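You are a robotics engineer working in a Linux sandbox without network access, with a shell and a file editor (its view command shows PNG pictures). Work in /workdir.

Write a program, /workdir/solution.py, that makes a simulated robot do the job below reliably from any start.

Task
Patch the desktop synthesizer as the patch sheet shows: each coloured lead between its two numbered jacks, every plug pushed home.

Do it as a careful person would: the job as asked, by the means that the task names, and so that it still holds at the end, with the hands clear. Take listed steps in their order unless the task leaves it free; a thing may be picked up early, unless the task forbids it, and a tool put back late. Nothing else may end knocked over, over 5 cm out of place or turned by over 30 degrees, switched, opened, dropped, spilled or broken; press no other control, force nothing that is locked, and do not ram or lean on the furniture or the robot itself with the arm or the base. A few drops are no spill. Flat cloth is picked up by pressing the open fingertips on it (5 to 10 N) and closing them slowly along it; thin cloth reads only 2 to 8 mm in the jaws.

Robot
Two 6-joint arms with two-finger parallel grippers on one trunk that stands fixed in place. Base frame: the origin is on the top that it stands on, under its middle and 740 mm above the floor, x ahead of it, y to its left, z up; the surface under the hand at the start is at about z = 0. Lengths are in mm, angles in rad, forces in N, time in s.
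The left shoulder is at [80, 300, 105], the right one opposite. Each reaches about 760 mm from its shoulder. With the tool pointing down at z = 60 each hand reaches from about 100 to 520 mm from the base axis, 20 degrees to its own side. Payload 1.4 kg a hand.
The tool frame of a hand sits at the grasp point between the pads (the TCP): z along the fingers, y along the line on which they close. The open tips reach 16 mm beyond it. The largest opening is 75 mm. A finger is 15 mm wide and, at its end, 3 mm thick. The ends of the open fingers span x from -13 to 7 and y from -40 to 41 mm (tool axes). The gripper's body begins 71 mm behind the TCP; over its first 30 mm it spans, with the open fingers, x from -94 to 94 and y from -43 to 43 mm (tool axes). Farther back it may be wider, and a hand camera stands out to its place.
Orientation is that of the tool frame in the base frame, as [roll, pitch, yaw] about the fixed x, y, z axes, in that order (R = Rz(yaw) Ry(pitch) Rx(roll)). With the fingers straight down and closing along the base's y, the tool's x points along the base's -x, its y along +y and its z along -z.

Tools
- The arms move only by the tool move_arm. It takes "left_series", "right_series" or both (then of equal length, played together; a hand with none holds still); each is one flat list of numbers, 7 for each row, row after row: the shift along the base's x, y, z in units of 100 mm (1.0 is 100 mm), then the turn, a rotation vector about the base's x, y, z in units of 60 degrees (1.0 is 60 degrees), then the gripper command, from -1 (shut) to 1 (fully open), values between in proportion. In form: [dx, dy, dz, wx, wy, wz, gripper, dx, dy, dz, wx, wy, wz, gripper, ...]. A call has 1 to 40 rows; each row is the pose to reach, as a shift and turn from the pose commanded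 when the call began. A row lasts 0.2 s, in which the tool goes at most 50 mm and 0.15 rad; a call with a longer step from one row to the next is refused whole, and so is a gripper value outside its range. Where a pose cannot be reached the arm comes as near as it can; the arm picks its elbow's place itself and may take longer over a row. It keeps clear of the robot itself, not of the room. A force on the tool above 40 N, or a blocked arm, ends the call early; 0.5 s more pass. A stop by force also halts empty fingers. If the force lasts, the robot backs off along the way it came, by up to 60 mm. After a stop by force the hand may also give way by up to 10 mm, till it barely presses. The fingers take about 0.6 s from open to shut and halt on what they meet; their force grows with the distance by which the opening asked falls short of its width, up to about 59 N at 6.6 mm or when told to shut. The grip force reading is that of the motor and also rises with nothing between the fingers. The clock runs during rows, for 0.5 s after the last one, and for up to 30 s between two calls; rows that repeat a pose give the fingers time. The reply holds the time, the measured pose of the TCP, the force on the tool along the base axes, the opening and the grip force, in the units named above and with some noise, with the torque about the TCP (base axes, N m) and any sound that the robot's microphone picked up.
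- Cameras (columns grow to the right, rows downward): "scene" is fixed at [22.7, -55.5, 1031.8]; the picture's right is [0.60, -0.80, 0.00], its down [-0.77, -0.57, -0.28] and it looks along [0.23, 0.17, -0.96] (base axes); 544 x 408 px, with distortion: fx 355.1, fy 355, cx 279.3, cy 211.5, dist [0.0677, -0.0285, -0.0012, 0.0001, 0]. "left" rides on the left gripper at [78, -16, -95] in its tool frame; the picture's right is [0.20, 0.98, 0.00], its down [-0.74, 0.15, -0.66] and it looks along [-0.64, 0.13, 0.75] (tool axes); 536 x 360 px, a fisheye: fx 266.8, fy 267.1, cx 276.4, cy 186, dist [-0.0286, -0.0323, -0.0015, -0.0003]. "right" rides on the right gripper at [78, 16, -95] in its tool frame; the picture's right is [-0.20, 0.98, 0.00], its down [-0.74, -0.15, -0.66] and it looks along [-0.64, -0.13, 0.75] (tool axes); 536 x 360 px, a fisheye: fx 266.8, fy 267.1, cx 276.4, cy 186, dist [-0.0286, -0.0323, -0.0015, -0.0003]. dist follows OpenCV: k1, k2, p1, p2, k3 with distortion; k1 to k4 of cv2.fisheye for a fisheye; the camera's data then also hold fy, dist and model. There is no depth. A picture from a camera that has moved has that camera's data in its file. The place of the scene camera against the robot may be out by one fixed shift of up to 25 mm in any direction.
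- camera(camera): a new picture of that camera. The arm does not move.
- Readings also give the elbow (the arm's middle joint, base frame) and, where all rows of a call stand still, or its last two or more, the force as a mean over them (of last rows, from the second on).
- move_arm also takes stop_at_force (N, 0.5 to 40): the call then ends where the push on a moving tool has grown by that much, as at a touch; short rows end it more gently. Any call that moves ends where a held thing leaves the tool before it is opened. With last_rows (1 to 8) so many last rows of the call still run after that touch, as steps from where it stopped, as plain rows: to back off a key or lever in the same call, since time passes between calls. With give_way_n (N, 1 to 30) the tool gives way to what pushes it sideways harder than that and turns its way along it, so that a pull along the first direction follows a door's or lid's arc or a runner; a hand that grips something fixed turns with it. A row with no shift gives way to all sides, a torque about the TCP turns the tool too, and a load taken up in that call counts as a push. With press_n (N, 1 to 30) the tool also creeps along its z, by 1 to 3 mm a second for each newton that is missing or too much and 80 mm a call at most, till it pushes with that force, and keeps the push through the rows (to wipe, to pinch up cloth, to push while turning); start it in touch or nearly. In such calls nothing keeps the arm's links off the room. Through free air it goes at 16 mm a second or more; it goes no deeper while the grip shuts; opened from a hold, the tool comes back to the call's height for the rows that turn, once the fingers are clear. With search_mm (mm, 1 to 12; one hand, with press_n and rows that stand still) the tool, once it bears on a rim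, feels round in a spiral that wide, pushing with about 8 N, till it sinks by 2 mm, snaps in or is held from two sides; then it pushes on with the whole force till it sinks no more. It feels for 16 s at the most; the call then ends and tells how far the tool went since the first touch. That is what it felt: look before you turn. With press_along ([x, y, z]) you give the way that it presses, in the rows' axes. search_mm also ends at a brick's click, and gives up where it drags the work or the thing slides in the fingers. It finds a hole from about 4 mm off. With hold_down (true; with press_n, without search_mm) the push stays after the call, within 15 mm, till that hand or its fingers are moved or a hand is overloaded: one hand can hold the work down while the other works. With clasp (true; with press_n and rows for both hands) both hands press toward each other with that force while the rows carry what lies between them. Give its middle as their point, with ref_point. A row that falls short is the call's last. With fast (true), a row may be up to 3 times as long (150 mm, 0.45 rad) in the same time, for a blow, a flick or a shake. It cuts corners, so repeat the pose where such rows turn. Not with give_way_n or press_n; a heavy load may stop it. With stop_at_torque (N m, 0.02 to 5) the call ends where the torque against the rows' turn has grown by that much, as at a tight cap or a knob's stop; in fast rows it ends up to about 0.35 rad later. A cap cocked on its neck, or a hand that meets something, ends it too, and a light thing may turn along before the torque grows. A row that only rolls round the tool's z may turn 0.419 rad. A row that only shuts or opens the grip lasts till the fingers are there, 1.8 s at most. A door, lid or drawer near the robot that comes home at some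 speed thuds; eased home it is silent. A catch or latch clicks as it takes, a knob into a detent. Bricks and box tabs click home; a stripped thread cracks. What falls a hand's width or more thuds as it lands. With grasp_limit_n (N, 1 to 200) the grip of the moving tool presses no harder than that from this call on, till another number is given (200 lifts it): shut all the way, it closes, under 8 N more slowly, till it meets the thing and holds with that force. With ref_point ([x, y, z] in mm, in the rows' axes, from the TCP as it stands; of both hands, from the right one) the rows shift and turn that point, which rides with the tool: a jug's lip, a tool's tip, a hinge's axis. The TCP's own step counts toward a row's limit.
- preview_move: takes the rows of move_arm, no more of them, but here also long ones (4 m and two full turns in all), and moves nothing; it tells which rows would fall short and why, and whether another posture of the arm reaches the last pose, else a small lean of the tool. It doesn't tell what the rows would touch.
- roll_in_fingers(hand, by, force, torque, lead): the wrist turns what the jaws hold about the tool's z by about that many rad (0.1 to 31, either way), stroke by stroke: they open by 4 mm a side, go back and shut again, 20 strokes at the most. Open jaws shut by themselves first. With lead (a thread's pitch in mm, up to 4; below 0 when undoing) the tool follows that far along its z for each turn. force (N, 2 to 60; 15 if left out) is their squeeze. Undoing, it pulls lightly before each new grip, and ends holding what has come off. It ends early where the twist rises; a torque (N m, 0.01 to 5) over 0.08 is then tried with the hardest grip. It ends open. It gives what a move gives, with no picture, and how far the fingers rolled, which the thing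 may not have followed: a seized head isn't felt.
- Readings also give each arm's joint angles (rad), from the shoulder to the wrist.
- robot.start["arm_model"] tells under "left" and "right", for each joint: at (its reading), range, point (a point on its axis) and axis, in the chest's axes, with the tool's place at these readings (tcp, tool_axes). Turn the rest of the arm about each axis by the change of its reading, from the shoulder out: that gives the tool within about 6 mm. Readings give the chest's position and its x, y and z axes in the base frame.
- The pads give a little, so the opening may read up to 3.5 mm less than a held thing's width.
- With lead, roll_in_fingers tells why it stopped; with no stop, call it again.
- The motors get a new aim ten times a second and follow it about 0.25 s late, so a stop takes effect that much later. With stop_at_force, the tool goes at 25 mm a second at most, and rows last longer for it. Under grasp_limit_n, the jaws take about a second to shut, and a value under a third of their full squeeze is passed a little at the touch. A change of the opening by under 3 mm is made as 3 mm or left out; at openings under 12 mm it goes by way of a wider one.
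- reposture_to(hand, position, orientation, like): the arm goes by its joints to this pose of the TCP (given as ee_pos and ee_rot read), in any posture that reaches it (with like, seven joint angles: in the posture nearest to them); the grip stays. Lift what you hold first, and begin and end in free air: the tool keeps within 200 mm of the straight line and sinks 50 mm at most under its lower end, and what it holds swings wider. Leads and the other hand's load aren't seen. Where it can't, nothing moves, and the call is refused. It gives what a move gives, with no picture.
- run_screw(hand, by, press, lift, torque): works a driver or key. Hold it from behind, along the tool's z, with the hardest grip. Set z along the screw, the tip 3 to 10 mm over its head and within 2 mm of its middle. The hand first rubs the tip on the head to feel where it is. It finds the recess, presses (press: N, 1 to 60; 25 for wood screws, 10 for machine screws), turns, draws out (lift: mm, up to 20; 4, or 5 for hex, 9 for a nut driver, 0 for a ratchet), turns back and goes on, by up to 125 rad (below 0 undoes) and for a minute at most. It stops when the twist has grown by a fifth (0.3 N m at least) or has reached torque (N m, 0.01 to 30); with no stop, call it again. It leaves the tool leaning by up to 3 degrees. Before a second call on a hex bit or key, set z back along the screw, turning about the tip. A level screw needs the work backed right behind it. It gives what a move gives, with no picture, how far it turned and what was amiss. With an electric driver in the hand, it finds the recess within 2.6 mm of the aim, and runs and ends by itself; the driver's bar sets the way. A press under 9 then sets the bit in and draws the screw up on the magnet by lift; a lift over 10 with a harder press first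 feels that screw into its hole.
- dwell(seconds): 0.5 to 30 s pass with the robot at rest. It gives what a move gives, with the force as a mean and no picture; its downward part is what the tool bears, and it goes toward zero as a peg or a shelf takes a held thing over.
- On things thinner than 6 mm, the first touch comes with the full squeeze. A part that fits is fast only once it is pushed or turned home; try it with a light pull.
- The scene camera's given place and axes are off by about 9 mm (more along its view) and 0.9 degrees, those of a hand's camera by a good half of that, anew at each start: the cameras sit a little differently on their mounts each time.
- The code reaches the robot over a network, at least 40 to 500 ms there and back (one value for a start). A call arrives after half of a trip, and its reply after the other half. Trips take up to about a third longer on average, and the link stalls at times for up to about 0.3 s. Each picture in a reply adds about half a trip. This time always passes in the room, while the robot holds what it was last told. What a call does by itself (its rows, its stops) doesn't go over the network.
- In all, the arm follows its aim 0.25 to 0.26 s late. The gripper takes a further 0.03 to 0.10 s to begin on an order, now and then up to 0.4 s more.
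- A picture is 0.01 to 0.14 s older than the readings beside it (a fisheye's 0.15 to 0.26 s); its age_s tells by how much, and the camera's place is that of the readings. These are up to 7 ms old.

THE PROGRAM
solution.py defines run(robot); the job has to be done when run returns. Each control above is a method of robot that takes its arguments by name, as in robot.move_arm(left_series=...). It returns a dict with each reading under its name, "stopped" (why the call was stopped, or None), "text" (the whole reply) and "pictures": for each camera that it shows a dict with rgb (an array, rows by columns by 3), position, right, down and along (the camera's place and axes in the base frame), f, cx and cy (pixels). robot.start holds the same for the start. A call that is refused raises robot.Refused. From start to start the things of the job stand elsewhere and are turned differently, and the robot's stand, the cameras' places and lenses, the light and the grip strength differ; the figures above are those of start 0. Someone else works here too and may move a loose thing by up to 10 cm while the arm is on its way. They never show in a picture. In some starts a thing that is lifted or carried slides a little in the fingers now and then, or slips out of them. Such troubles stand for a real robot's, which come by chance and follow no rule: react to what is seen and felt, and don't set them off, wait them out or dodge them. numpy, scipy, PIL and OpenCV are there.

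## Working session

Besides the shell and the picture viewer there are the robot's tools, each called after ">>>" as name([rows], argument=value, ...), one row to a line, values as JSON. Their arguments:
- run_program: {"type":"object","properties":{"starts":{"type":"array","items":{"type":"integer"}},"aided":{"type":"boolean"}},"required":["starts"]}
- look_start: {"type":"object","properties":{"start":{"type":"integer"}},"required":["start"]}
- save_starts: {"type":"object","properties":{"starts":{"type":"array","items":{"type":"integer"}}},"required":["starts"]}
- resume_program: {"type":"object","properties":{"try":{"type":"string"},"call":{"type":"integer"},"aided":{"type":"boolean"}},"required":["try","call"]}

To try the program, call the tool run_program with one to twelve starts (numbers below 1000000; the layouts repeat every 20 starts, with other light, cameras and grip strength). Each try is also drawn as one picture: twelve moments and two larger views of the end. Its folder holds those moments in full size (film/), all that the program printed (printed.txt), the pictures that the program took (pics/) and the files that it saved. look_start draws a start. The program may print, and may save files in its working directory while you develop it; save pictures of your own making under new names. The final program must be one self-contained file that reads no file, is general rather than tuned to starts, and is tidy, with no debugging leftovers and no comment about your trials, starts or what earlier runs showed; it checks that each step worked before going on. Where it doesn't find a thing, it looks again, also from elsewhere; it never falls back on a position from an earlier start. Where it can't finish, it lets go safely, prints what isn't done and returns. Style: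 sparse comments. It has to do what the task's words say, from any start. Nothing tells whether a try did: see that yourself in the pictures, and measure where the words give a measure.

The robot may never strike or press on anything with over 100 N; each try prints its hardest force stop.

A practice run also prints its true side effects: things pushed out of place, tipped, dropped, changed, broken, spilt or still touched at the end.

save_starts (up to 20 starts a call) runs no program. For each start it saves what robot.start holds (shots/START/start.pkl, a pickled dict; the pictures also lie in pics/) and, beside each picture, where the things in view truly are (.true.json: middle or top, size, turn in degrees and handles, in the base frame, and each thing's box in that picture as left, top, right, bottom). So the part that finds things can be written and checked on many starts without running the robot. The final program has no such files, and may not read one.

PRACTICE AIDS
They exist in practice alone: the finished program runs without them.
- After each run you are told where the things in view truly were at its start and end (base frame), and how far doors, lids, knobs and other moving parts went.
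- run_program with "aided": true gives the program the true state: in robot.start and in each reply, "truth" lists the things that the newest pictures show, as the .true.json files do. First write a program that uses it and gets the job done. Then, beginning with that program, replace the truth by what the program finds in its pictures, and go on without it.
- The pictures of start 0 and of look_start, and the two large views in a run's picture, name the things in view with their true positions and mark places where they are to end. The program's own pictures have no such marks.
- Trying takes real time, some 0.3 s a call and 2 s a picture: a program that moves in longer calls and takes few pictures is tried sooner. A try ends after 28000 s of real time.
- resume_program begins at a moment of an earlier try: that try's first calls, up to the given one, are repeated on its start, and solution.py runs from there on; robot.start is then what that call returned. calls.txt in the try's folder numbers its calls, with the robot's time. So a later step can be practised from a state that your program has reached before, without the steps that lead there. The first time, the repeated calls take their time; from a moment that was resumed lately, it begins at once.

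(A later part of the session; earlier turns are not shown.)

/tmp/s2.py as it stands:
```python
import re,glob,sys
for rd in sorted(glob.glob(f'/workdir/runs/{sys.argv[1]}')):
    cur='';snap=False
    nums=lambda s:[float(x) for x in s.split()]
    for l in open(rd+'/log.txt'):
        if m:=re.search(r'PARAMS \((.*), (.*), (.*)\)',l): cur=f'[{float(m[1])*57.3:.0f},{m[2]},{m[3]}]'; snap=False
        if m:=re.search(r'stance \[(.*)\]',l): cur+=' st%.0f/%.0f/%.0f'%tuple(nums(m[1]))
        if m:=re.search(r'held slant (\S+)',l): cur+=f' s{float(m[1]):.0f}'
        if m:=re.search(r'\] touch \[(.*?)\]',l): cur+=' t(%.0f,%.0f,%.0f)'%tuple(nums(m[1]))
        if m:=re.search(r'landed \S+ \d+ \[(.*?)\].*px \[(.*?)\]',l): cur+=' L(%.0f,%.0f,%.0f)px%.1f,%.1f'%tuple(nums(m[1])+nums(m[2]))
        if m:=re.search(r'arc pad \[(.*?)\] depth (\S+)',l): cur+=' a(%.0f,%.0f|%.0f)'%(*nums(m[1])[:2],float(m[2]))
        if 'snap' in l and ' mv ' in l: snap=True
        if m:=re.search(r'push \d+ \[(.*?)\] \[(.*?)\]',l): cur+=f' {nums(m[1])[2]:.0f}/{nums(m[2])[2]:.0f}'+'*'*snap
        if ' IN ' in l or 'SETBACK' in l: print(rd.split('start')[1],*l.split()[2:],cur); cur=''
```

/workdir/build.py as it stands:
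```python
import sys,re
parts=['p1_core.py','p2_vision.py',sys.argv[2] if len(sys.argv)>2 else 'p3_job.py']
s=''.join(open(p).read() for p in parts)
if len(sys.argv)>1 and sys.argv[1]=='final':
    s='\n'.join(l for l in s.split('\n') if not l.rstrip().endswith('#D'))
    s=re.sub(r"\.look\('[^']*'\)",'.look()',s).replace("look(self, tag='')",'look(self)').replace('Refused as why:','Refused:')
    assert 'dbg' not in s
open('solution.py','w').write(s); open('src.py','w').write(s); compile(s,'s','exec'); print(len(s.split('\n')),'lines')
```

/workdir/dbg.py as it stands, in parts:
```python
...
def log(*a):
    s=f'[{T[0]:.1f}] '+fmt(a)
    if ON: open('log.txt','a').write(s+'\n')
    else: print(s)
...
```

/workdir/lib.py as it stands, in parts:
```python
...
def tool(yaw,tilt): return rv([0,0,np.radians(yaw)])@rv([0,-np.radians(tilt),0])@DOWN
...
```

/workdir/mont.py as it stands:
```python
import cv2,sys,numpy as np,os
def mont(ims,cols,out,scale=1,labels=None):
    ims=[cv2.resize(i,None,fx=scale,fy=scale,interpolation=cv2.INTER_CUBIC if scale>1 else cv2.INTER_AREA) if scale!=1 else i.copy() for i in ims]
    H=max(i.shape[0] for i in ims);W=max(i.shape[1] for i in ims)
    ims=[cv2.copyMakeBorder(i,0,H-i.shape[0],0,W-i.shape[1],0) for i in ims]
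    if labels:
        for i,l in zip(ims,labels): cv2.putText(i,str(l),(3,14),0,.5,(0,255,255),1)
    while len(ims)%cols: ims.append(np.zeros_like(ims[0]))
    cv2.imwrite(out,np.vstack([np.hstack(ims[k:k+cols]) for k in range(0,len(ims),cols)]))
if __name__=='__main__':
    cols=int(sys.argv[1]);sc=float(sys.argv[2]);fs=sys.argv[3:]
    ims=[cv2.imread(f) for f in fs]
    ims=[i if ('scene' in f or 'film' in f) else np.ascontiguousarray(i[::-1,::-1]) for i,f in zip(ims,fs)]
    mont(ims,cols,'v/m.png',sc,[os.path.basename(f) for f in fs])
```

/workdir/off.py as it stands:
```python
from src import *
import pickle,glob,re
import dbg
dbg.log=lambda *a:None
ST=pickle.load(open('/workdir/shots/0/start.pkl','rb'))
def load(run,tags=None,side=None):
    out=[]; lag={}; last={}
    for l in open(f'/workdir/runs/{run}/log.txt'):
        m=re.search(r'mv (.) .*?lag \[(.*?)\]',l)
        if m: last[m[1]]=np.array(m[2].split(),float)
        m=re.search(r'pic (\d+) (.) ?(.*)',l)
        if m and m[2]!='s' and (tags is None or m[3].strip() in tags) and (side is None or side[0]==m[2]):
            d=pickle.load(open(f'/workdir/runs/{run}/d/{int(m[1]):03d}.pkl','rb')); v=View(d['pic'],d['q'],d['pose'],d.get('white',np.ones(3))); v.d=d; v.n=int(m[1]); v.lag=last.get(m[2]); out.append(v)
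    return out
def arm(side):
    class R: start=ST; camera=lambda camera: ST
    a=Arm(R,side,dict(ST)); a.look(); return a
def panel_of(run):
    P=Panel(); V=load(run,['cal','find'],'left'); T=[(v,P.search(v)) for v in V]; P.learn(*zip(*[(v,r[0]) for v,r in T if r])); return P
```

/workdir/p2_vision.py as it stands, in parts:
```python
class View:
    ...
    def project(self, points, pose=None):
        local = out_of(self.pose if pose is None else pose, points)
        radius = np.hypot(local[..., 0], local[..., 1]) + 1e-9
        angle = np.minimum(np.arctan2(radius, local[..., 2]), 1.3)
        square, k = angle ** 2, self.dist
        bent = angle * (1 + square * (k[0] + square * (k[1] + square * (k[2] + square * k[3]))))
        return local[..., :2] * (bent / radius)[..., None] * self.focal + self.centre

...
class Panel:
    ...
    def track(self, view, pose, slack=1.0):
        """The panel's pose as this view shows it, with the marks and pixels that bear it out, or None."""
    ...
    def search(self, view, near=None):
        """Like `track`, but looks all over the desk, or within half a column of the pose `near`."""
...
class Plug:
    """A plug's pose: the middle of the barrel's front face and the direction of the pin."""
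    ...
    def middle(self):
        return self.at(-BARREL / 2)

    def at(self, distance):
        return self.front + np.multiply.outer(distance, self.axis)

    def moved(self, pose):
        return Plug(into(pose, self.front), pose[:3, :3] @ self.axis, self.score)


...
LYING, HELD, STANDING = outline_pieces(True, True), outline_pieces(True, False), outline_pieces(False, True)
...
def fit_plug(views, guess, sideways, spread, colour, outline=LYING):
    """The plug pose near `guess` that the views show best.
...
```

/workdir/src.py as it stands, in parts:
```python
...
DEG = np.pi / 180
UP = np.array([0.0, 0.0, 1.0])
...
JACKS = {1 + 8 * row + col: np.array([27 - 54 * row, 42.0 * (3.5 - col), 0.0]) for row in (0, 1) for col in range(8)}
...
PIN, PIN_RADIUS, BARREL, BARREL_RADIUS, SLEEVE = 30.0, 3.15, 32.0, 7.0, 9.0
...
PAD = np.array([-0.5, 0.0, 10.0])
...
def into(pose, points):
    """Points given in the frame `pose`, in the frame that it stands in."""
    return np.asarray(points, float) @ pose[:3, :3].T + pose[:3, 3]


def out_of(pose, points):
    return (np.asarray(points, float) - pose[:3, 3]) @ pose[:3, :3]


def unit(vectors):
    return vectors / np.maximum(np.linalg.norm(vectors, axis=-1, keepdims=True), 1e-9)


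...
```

View /workdir/v/m.png

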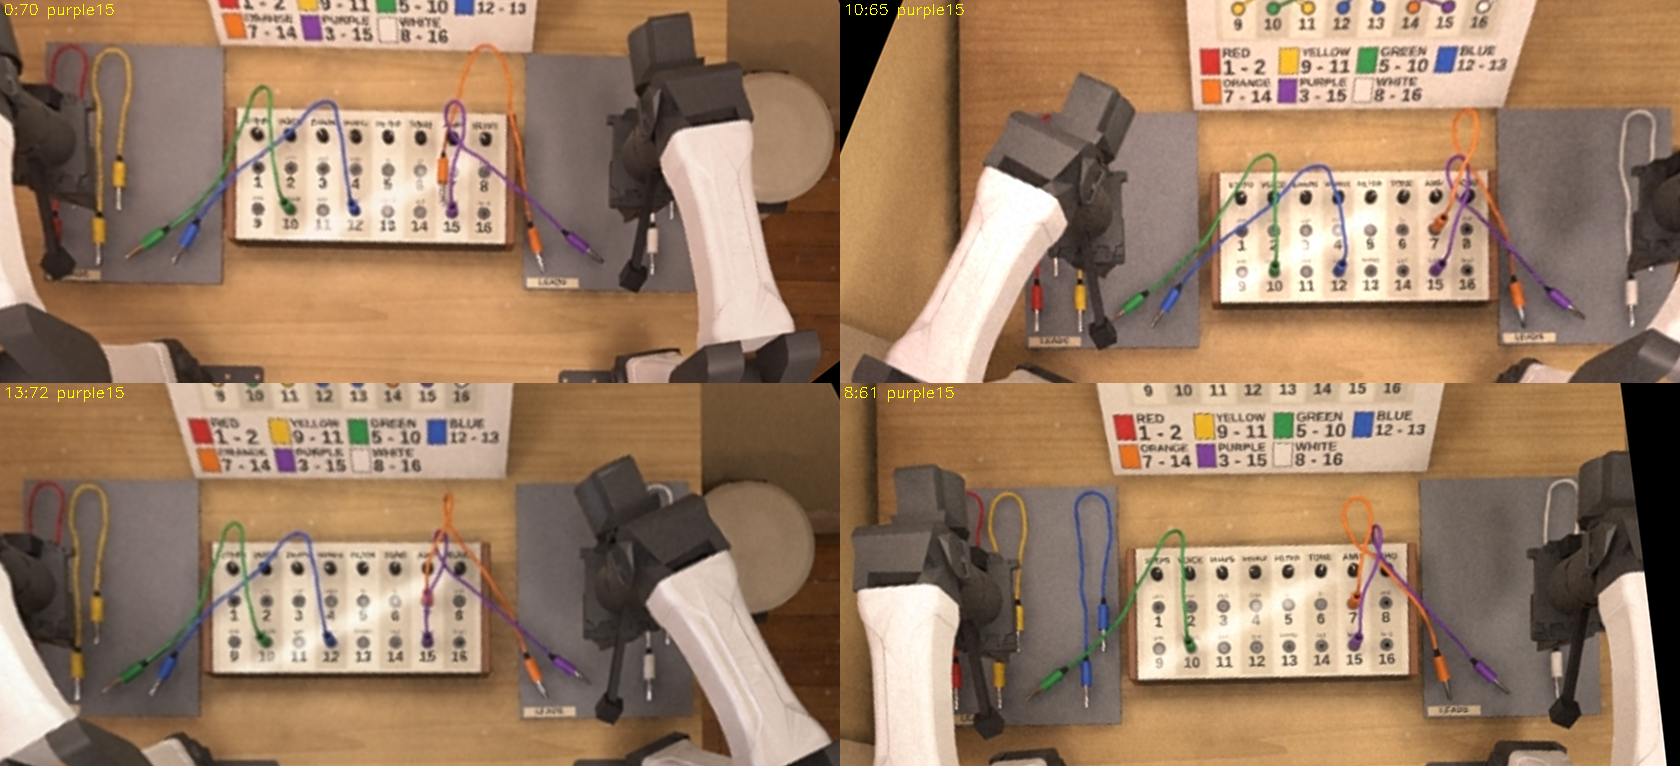

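```bash
cd /workdir; python /tmp/s2.py '017*'; python sc.py '014_*' 3 0.55 -1
```

```text
0 blue 12 True [32,6,6] s69 st-14/37/15 s69 t(0,1,-2) L(0,-0,-1)px-0.4,-1.9 a(16,-4|2) a(3,0|0) a(-14,5|9) a(-11,3|17) a(-10,3|17) a(-9,2|18) a(-8,2|20) -21/15 -24/25 -37/24*
0 orange 7 False [25,6,8] s70 st13/45/15 s70 t(-0,0,1) L(-1,1,2)px2.2,1.8 a(-22,-10|22) a(11,5|35) a(7,3|40) a(7,3|40) a(7,3|40) a(7,3|40) a(1,2|40) -40/4 -41/10 -41/14 -42/20 -44/23
0 green 10 True [32,2,5] s70 st-10/38/15 s70 t(3,1,-2) L(2,0,-2)px0.7,-0.9 a(-2,1|10) a(-2,1|18) -30/11*
0 purple 15 True [25,3,6] s70 st15/45/15 s70 t(2,0,-2) L(2,-0,-2)px-0.9,-1.8 a(-2,-1|13) -23/13 -34/14*
10 blue 12 False [32,6,6] s74 st-19/42/15 s74 t(1,0,1) L(3,-0,-3)px0.3,-1.5 a(-4,1|14) a(-3,1|24) a(-2,1|30) -32/15 -40/15 -41/19 -42/22 -45/24
10 orange 7 False [25,6,8] s65 st7/40/15 s65 t(1,-0,-1) L(1,-0,-2)px-1.0,-1.1 a(-7,-1|14) a(-6,-1|22) a(-4,-1|27) a(-0,-1|37) -37/6 -38/11 -38/14 -40/20 -42/22
10 green 10 True [32,2,5] s69 st-17/37/15 s69 t(0,-0,-1) L(2,0,-3)px0.9,-1.3 a(-4,1|11) a(-3,1|21) a(-1,1|27) -29/17 -39/19*
10 purple 15 True [25,3,6] s70 st8/45/15 s70 t(2,-0,-2) L(1,-0,-2)px-0.2,-1.5 a(-6,-1|10) a(-4,-1|15) a(-2,-0|23) -30/14 -36/19*
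13 blue 12 False [32,6,6] s70 st-13/38/15 s70 t(0,0,2) L(-1,0,-0)px0.8,-1.5 a(11,-2|1) a(-12,5|6) a(-9,2|9) a(-8,2|11) a(-6,2|13) a(-4,1|16) a(3,-1|23) -30/12 -33/19 -38/21 -40/20 -41/23
13 orange 7 False [25,6,8] s64 st15/39/15 s64 t(1,0,-1) L(2,-0,-2)px-1.7,-0.9 a(-5,-1|13) a(-5,-1|22) a(-4,-2|24) a(-2,-1|31) -32/10 -35/17 -40/17 -42/23 -43/24
13 green 10 True [32,2,5] s70 st-8/38/15 s70 t(1,1,-2) L(2,1,-2)px1.2,-0.8 a(-7,2|9) a(-4,1|13) a(-1,1|22) -30/14 -36/20*
13 purple 15 True [25,3,6] s63 st17/38/15 s63 t(1,0,-2) L(2,0,-3)px-0.7,-1.8 a(-5,-1|10) a(-4,-1|17) a(-2,-1|22) -24/17 -35/18*
8 blue 12 the plug slipped [32,2,5] s65
8 orange 7 True [25,3,6] s65 st12/40/15 s65 t(1,0,1) L(3,-1,-1)px-1.5,1.2 a(-5,-1|13) a(-3,-1|15) a(-2,-1|25) -28/17 -40/16*
8 green 10 False [32,6,6] s64 st-14/32/15 s64 t(0,-1,-2) L(2,0,-2)px0.8,-1.4 a(-5,2|10) a(-3,2|13) a(-2,1|22) a(-0,1|30) -32/17 -36/18 -36/16 -37/20 -40/23
8 purple 15 False [25,6,8] s65 st14/40/15 s65 t(2,0,-2) L(2,-0,-2)px-0.6,-1.3 a(-6,-2|16) a(-5,-1|25) a(-3,-1|31) a(-1,-0|37) -38/6 -39/10 -40/16 -41/20 -44/21
```

View /workdir/v/m.png

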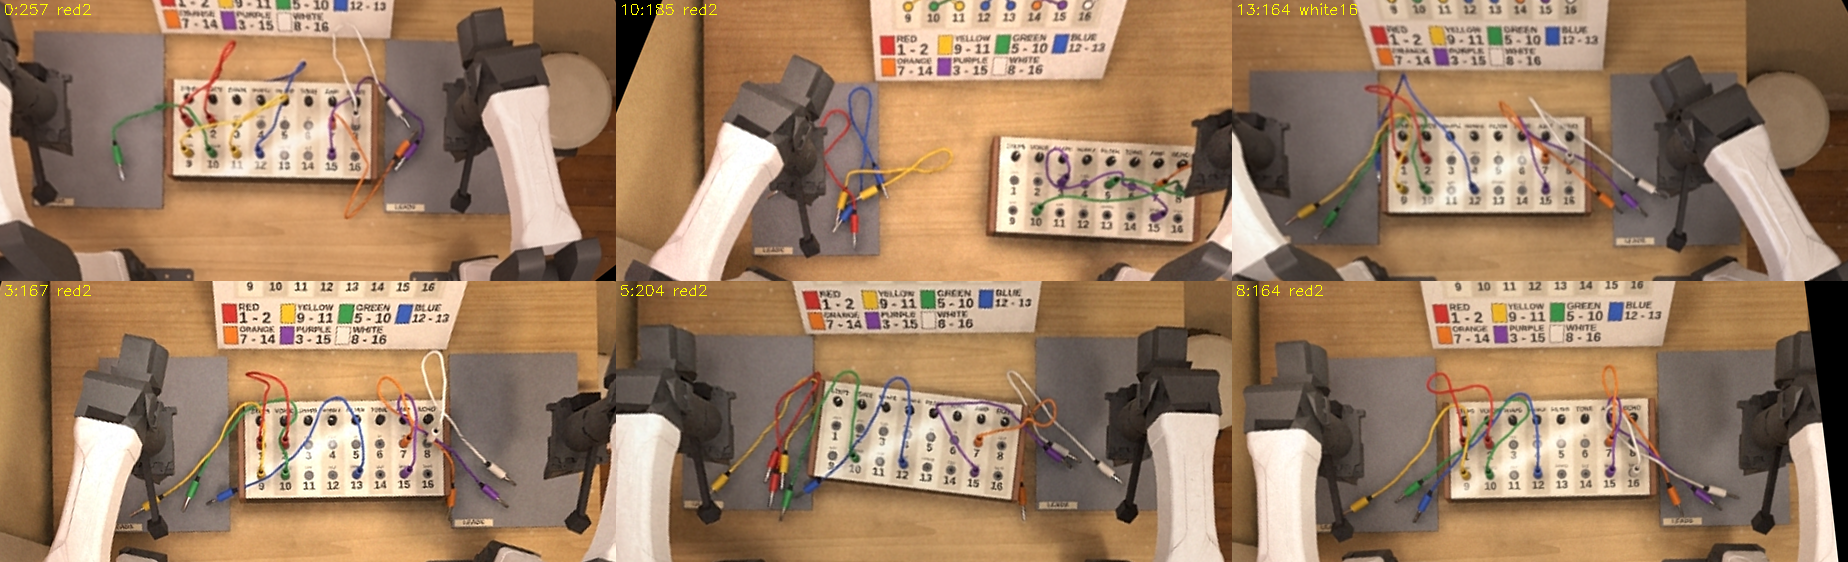

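```bash
cd /workdir; cat > /tmp/h1.py <<'E'
import sys; sys.path.insert(0,'/workdir')
from off import *
np.set_printoptions(precision=1,suppress=True,linewidth=200)
def slant(h): return np.arctan2(h.axis[0], h.axis[2])
def reach(h): return (h.front-PAD)@h.axis
def slanted(a,d):
    ax=np.array([np.sin(a),0,np.cos(a)]); return Plug(PAD+d*ax,ax)
for run in sys.argv[1:]:
    L=open(f'/workdir/runs/{run}/log.txt').read().split('\n'); col={}; c=None; old={}
    for l in L:
        if m:=re.search(r'PICK (\S+) (\d+)',l): c=(m[1],int(m[2]))
        if m:=re.search(r'pic (\d+)',l): n=int(m[1]); col[n]=c
        if m:=re.search(r'held slant (\S+).*reach (\S+).*tip \[(.*?)\]',l): old[n]=(float(m[1]),float(m[2]),np.array(m[3].split(),float))
    P=panel_of(run)
    for v in load(run,['held','show','hover','land']):
        c,j=col[v.n]; tool=v.d['tool']
        if v.d['tag']=='held': s0=old[v.n][0]; g=slanted(s0*DEG,19); print(run,c,j)
        h=fit_plug([v],g.moved(tool),tool[:3,1],np.array([3,1,1.2,1.5,1.2]),c,HELD).moved(np.linalg.inv(tool))
        w=fit_plug([v],g.moved(tool),tool[:3,1],np.array([6,1.5,4,12,3]),c,HELD).moved(np.linalg.inv(tool))
        px=lambda p:v.project(into(tool,p))
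        ex=''
        if v.d['tag']=='show': hs=h
        if v.d['tag']=='land':
            r=P.track(v,v.d['panel']); ex=f"off {out_of(r[0],into(tool,hs.at(PIN-PIN_RADIUS)))-JACKS[j]} px {px(hs.at(PIN-PIN_RADIUS))-v.project(into(r[0],JACKS[j]))} n{len(r[1])}"
        print(f"  {v.d['tag']:5} tight s{slant(h)/DEG:.1f} r{reach(h):.1f} {h.at(-reach(h))} px{px(h.at(PIN-PIN_RADIUS))} {h.score:.2f} | wide s{slant(w)/DEG:.1f} r{reach(w):.1f} {w.at(-reach(w))} px{px(w.at(PIN-PIN_RADIUS))} {w.score:.2f}",ex)
E
python build.py dev x2.py; python /tmp/h1.py 017_start0 017_start8
```

```text
1239 lines
017_start0 blue 12
  held  tight s67.5 r19.6 [-1.5 -0.4 12.5] px[298.3  77.5] 0.95 | wide s58.0 r19.7 [-2.1 -0.7 12.6] px[298.1  81.1] 0.96 
  show  tight s68.2 r19.4 [-1.9  0.3 13.5] px[299.4  78.3] 1.00 | wide s64.9 r19.6 [-2.7  0.4 14.7] px[299.3  79.2] 1.00 
  hover tight s69.7 r19.1 [-0.   0.6  8.8] px[301.6  78. ] 1.00 | wide s66.5 r19.6 [-2.2  0.2 13.9] px[300.8  78.7] 0.99 
  land  tight s68.3 r19.9 [-1.3  0.1 12.1] px[299.2  76.8] 0.90 | wide s64.6 r20.2 [-1.6  1.  12.5] px[297.3  77. ] 0.92 off [ 1.8 -0.5 -2.6] px [-0.8 -2.1] n27
017_start0 orange 7
  held  tight s69.2 r17.1 [-1.  -0.1 11.4] px[257.3  84.6] 0.98 | wide s57.3 r17.8 [0.  0.1 9.2] px[257.6  85.3] 0.99 
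  show  tight s69.3 r17.8 [-0.7 -0.  10.6] px[258.6  82.9] 1.00 | wide s62.6 r18.1 [-0.3  0.1  9.6] px[258.8  83.1] 1.00 
  hover tight s69.1 r18.6 [-0.2  0.2  9.2] px[257.9  81.4] 1.00 | wide s60.5 r18.3 [0.3 0.3 8.6] px[259.5  82.6] 1.00 
  land  tight s70.2 r17.5 [-0.5  0.2 10. ] px[259.   83.2] 0.96 | wide s75.6 r17.7 [-0.5  0.1  9.9] px[259.1  83.1] 0.97 off [-0.7  1.   1.5] px [2.4 1.8] n12
017_start0 green 10
  held  tight s69.8 r19.1 [-1.1 -0.  11.5] px[301.2  78.4] 0.89 | wide s59.4 r19.6 [ 0.1 -0.5  9. ] px[301.1  79.3] 0.89 
  show  tight s69.9 r19.7 [-0.6  0.1 10.3] px[302.3  77.1] 1.00 | wide s70.5 r19.6 [-0.9  0.3 11.1] px[302.   77.3] 1.00 
  hover tight s69.2 r20.0 [-0.7  0.2 10.5] px[300.3  76.4] 1.00 | wide s65.0 r20.2 [-0.4  0.2  9.8] px[300.1  76.5] 1.00 
  land  tight s69.9 r20.5 [-0.1 -0.1  9. ] px[301.7  75.2] 0.99 | wide s60.8 r19.8 [-0.4 -0.1  9.8] px[301.3  78.8] 0.82 off [ 1.9  0.5 -2.1] px [ 0.9 -1. ] n17
017_start0 purple 15
  held  tight s69.2 r19.6 [-0.3  0.1  9.5] px[256.1  79.7] 1.00 | wide s56.7 r19.3 [0.3 0.1 8.8] px[257.1  82.6] 1.00 
  show  tight s70.1 r19.3 [-0.5  0.  10.1] px[257.5  80.1] 1.00 | wide s70.2 r19.3 [-0.6  0.1 10.2] px[257.4  80.1] 1.00 
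  hover tight s69.8 r19.3 [-0.5  0.  10. ] px[257.9  79.9] 1.00 | wide s66.8 r19.5 [-0.3  0.1  9.5] px[257.9  79.8] 1.00 
  land  tight s69.1 r19.5 [-0.7  0.1 10.5] px[258.5  79.5] 1.00 | wide s60.7 r19.8 [0.2 0.3 8.7] px[258.6  80.2] 1.00 off [ 2.1 -0.1 -2.1] px [-0.8 -1.7] n20
017_start8 blue 12
  held  tight s66.0 r18.0 [-0.6 -0.8 10.3] px[300.2  77. ] 0.27 | wide s43.2 r22.8 [-9.3 -0.6 18.3] px[292.4  88.6] 0.61 
017_start8 orange 7
  held  tight s63.5 r19.2 [-1.4 -0.4 11.8] px[259.6  78.7] 0.95 | wide s59.3 r19.5 [-1.2 -0.3 11.1] px[259.8  79.3] 0.95 
  show  tight s64.2 r19.7 [-0.9  0.  10.8] px[261.4  76.7] 1.00 | wide s62.0 r19.8 [-0.9  0.  10.7] px[261.6  77.2] 1.00 
  hover tight s64.6 r19.9 [-0.7  0.2 10.4] px[260.9  76.3] 0.96 | wide s63.8 r19.9 [-0.6  0.2 10.3] px[260.9  76.5] 0.96 
  land  tight s66.2 r20.3 [0.2 0.5 8.4] px[256.8  75.5] 0.92 | wide s44.3 r19.3 [0.2 0.1 9.3] px[262.3  85.5] 1.00 off [ 3.1 -0.4 -1.4] px [-1.   1.2] n11
017_start8 green 10
  held  tight s64.0 r16.4 [-0.5 -0.8 10. ] px[296.3  79.9] 0.94 | wide s55.4 r16.0 [-0.2 -0.7  9.6] px[296.   83.2] 0.93 
  show  tight s63.0 r16.3 [-1.  -0.1 10.9] px[296.8  80.8] 0.97 | wide s61.3 r16.4 [-1.  -0.  10.9] px[296.7  81.1] 0.97 
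  hover tight s62.4 r16.5 [-0.9 -0.  10.8] px[295.9  80.4] 0.99 | wide s60.9 r16.5 [-0.9 -0.  10.7] px[295.8  80.7] 0.99 
  land  tight s64.3 r16.8 [ 0.2 -0.3  8.4] px[295.8  78.3] 0.99 | wide s56.6 r16.2 [ 0.1 -0.2  9.2] px[295.4  82. ] 0.89 off [ 2.2  0.2 -2.8] px [ 0.6 -1.5] n23
017_start8 purple 15
  held  tight s62.7 r20.1 [-1.4 -0.3 11.8] px[259.9  77.2] 0.89 | wide s57.1 r20.4 [-0.8 -0.2 10.5] px[260.2  78.2] 0.90 
  show  tight s64.1 r20.6 [-0.8  0.  10.6] px[261.1  75.2] 0.99 | wide s62.7 r20.6 [-0.9  0.1 10.8] px[261.2  75.6] 0.98 
  hover tight s64.7 r20.5 [-0.6  0.2 10.2] px[262.   74.8] 1.00 | wide s65.6 r20.4 [-0.7  0.2 10.4] px[261.8  74.7] 1.00 
  land  tight s65.4 r20.7 [-0.3  0.   9.5] px[260.3  74.3] 0.92 | wide s66.1 r20.9 [0.2 0.3 8.4] px[260.3  73.5] 1.00 off [ 3.2  0.2 -3.1] px [-0.3 -1.5] n24
```

```bash
cd /workdir; cat > /tmp/h2.py <<'E'
import sys; sys.path.insert(0,'/workdir')
from off import *
from mont import mont
def slanted(a,d):
    ax=np.array([np.sin(a),0,np.cos(a)]); return Plug(PAD+d*ax,ax)
ims=[];lab=[]
M=[]
dbg.mark=lambda v,P,col=None,pix=False: M.append(v.project(np.asarray(P).reshape(-1,3))) if not pix else None
for run,ns in [('017_start0',None),('017_start8',None)]:
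    L=open(f'/workdir/runs/{run}/log.txt').read().split('\n'); col={}; c=None; old={}
    for l in L:
        if m:=re.search(r'PICK (\S+) (\d+)',l): c=(m[1],int(m[2]))
        if m:=re.search(r'pic (\d+)',l): n=int(m[1]); col[n]=c
        if m:=re.search(r'held slant (\S+)',l): old[n]=float(m[1])
    for v in load(run,['held','show','hover'])[:6 if run[-1]=='0' else 4]:
        c,j=col[v.n]; tool=v.d['tool']
        if v.d['tag']=='held': g=slanted(old[v.n]*DEG,19)
        h=fit_plug([v],g.moved(tool),tool[:3,1],np.array([3,1,1.2,1.5,1.2]),c,HELD)
        cx=int(v.project(h.at(0))[0]); x0,x1,y0,y1=cx-35,cx+35,60,215; sc=5
        im=cv2.resize(np.ascontiguousarray(v.d['pic']['rgb'][y0:y1,x0:x1,::-1]),None,fx=sc,fy=sc,interpolation=cv2.INTER_CUBIC)
        for u,w in M[-1]: cv2.circle(im,(int(((u-x0+.5)*sc-.5)*16),int(((w-y0+.5)*sc-.5)*16)),20,(0,255,0),-1,cv2.LINE_AA,4)
        ims.append(np.ascontiguousarray(im[::-1,::-1])); lab.append(f"{v.n} {v.d['tag']}")
mont(ims,5,'v/m.png',1,lab)
E
python /tmp/h2.py
```

```text
(no output)
```

View /workdir/v/m.png

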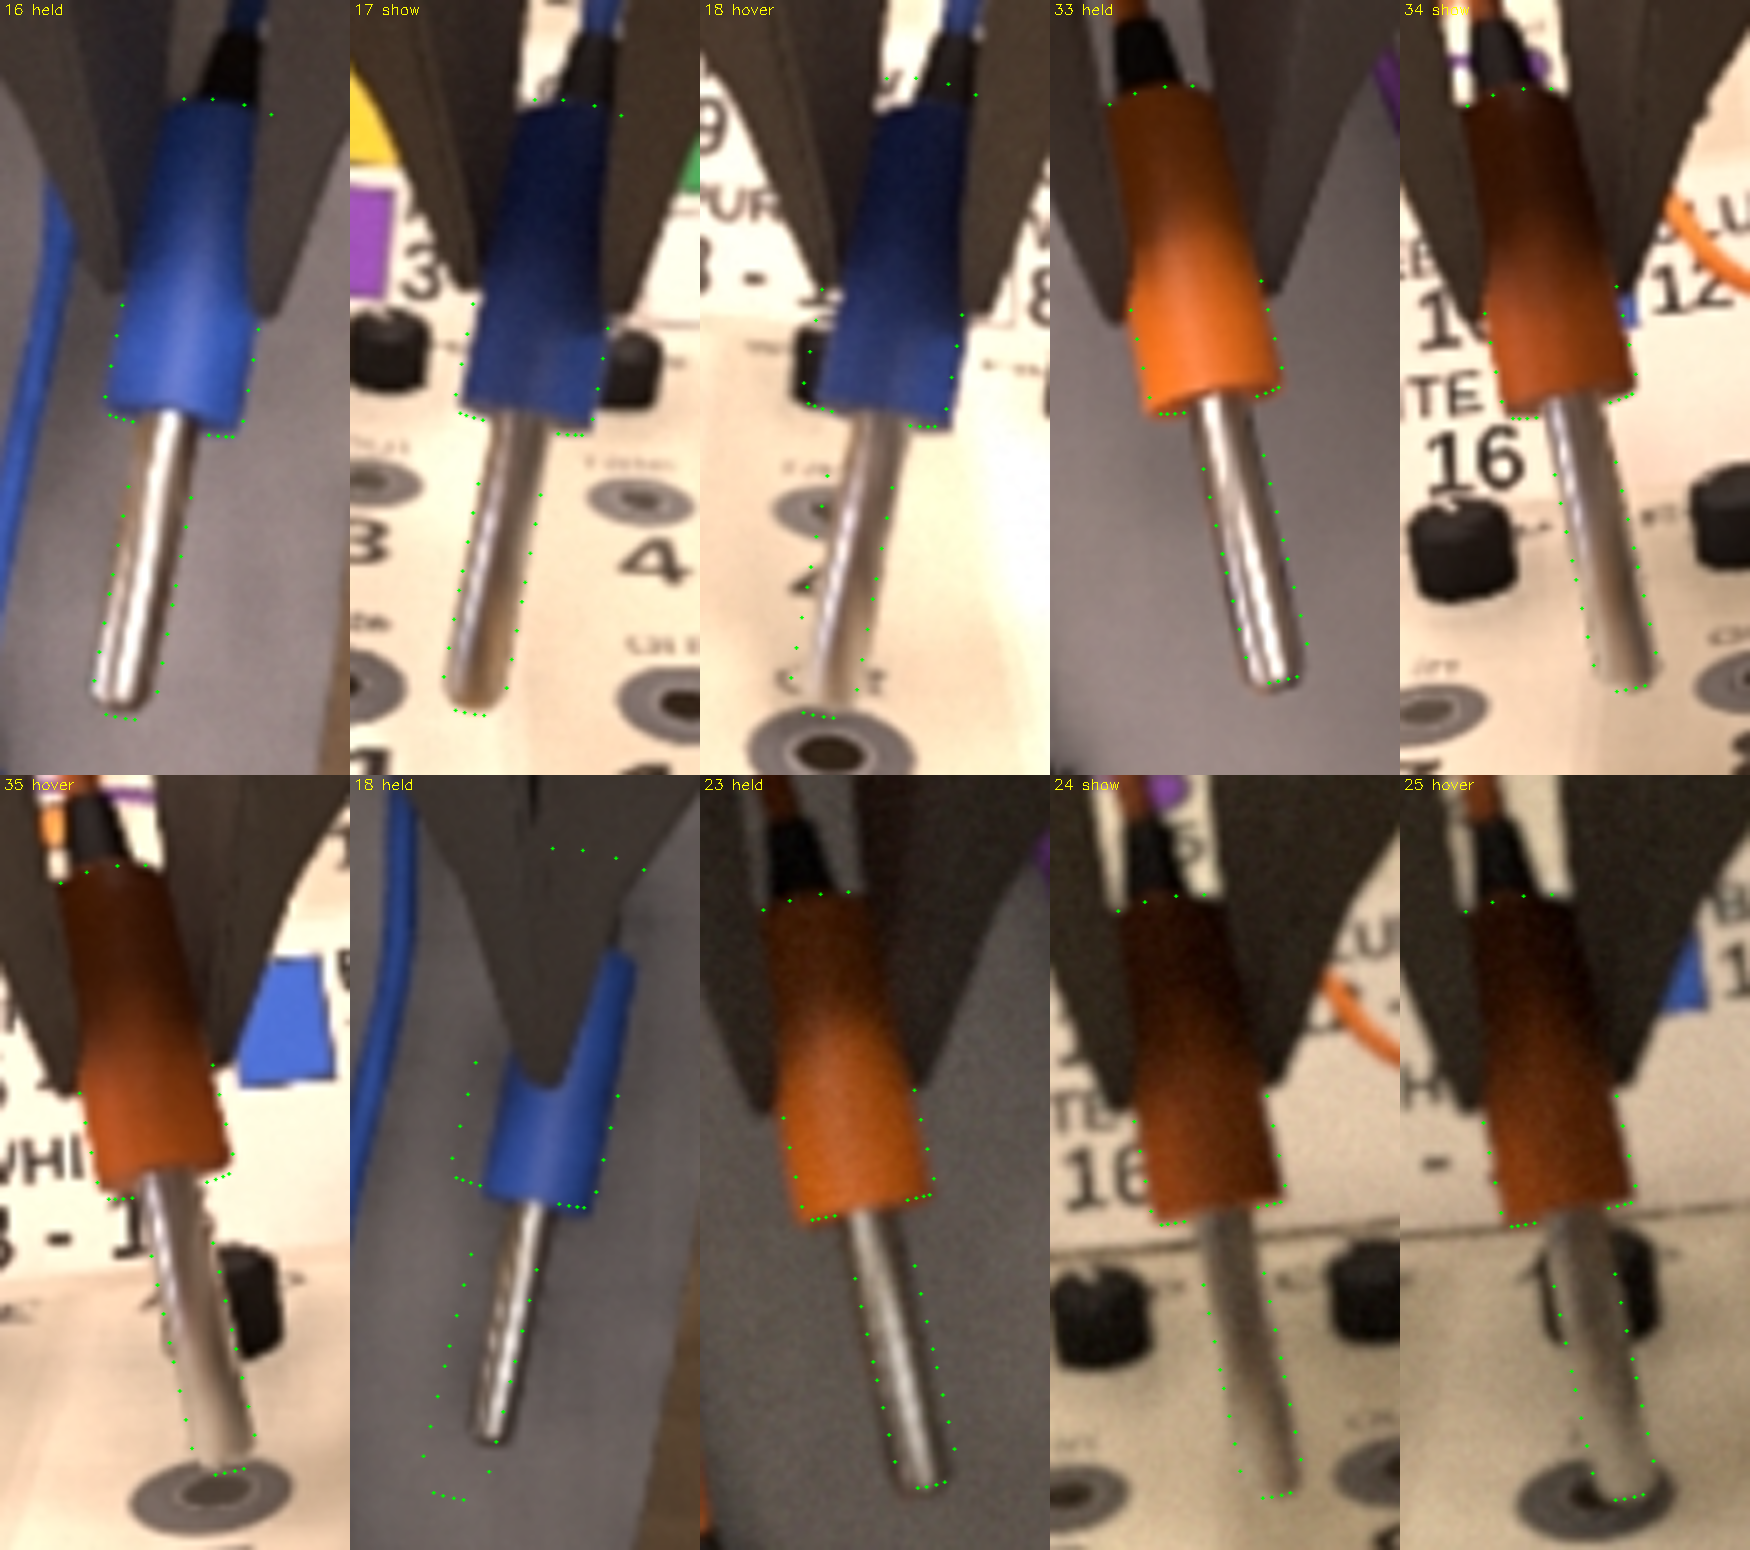

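```bash
cd /workdir; cat > /tmp/h3.py <<'E'
import sys; sys.path.insert(0,'/workdir')
from off import *
np.set_printoptions(precision=1,suppress=True,linewidth=200)
for run in sys.argv[1:]:
    L=open(f'/workdir/runs/{run}/log.txt').read().split('\n'); col={}; c=None; near={}; down={}; res={}
    for l in L:
        if m:=re.search(r'PICK (\S+) (\d+)',l): c=(m[1],int(m[2]))
        if m:=re.search(r'pic (\d+)',l): n=int(m[1]); col[n]=c
        if m:=re.search(r'near \[(.*?)\] \[(.*?)\].*cross \[(.*?)\]',l): near[n]=[np.array(x.split(),float) for x in m.groups()]
        if m:=re.search(r'down \d+ \[(.*?)\]',l): down[n]=np.array(m[1].split(),float)
        if m:=re.search(r' IN (\S+) (\d+) (\S+)',l): res[(m[1],int(m[2]))]=m[3]
    P=panel_of(run)
    for v in load(run,['near','arc','let']):
        c,j=col[v.n]
        if v.d['tag']=='near':
            mid,ax,cr=near[v.n]; ax=unit(ax); g=Plug(mid+16*ax,ax)
            p=fit_plug([v],g,np.cross(UP,ax),np.array([4,3,4,5,4]),c)
            r=P.track(v,v.d['panel'])
            print(run,c,j,res.get((c,j)),'near z %.1f dip %.0f trust %.2f | cross %.1f stop %.1f'%(p.middle[2],-p.axis[2]/DEG,p.score,cr[2],v.d['panel'][2,3]-35+down[v.n][2]), 'panel',r and (len(r[1]),r[0][:3,3]-v.d['panel'][:3,3], round(out_of(r[0],p.middle)[2]+35,1)))
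        else:
            pn=P.track(v,v.d['panel'])[0]
            h0=0 if v.d['tag']=='let' else 18
            g=Plug(into(pn,JACKS[j]+(h0+3)*UP),-pn[:3,2])
            p=fit_plug([v],g,v.d['tool'][:3,1],np.array([6,0.7,0.7,1.5,1.5]),c,STANDING)
            print('     ',v.d['tag'],out_of(pn,p.front)-JACKS[j],'%.2f'%p.score)
E
python /tmp/h3.py 017_start0 017_start8 017_start10 017_start13; python sh.py '017_start[08]' 6 2 crop=200,110,340,330 nomark arc let
```

```text
017_start0 blue 12 True near z 13.0 dip 2 trust 1.00 | cross 18.2 stop 25.1 panel (7, array([-2.3, -3. ,  1.8]), np.float64(-4.2))
      arc [ 1.  -2.5 28.4] 0.40
      let [-0.8  0.4 -1.1] 1.00
017_start0 orange 7 False near z 10.3 dip 4 trust 0.84 | cross 16.8 stop 14.2 panel None
      arc [ 1.2 -2.7 42. ] 0.03
      let [ 0.1  1.4 -2.2] 0.24
017_start0 green 10 True near z 13.0 dip 7 trust 0.96 | cross 17.1 stop 17.4 panel None
      arc [-0.2  0.8 17.6] 0.96
      let [-0.9  0.3 -1.2] 1.00
017_start0 purple 15 True near z 9.8 dip -1 trust 0.94 | cross 16.8 stop 13.6 panel None
      arc [ 0.3 -0.1 11.2] 0.98
      let [-0.2  1.  -7. ] 1.00
017_start8 blue 12 None near z 12.6 dip 6 trust 1.00 | cross 15.8 stop 27.9 panel (5, array([-2.1, -3. ,  1.6]), np.float64(-3.6))
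017_start8 orange 7 True near z 13.6 dip 3 trust 0.90 | cross 17.0 stop 17.3 panel None
      arc [ 0.6 -0.5 17.5] 0.97
      let [ 1.5  0.3 -4.8] 1.00
017_start8 green 10 False near z 12.9 dip 2 trust 1.00 | cross 13.5 stop 15.4 panel None
      arc [ 0.8  0.5 18.2] 0.86
      let [-0.5  0.6 -1.6] 0.96
017_start8 purple 15 False near z 10.0 dip 0 trust 0.89 | cross 16.7 stop 17.1 panel None
      arc [ 0.  -1.5 17.8] 1.00
      let [-1.1 -0.1  9. ] 1.00
017_start10 blue 12 False near z 8.6 dip 0 trust 1.00 | cross 8.8 stop 11.5 panel (5, array([-3.8, -0.8,  0.4]), np.float64(-4.6))
      arc [ 0.4 -0.6 17.9] 1.00
      let [ 1.  -0.6 -1. ] 0.65
017_start10 orange 7 False near z 16.4 dip -0 trust 0.99 | cross 20.0 stop 26.1 panel None
      arc [ 0.5 -0.5 17.9] 1.00
      let [ 0.6 -0.3 10.7] 1.00
017_start10 green 10 True near z 13.0 dip 10 trust 1.00 | cross 15.2 stop 11.3 panel None
      arc [ 0.7 -0.  18.1] 1.00
      let [-0.9  0.6 -0.9] 0.97
017_start10 purple 15 True near z 17.2 dip 4 trust 1.00 | cross 18.5 stop 25.5 panel None
      arc [ 0.   0.1 11.3] 1.00
      let [-1.1  0.  -0.8] 1.00
017_start13 blue 12 False near z 13.7 dip 5 trust 1.00 | cross 18.1 stop 26.0 panel (5, array([-0.9, -2.4,  0.4]), np.float64(-3.7))
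      arc [ 1.4 -0.8 31.3] 0.94
      let [ 0.3  0.1 -2.3] 1.00
017_start13 orange 7 False near z 11.6 dip 0 trust 0.94 | cross 17.6 stop 17.1 panel None
      arc [ 0.8  0.  17.8] 1.00
      let [-1.1 -0.7 -1. ] 1.00
017_start13 green 10 True near z 14.3 dip 3 trust 1.00 | cross 17.8 stop 20.0 panel None
      arc [ 0.1  1.1 17.3] 1.00
      let [-0.8  0.6 -1.1] 1.00
017_start13 purple 15 True near z 11.3 dip 0 trust 0.79 | cross 18.3 stop 16.1 panel None
      arc [-0.2 -0.4 11.7] 1.00
      let [-1.1  0.1 -1. ] 1.00
```

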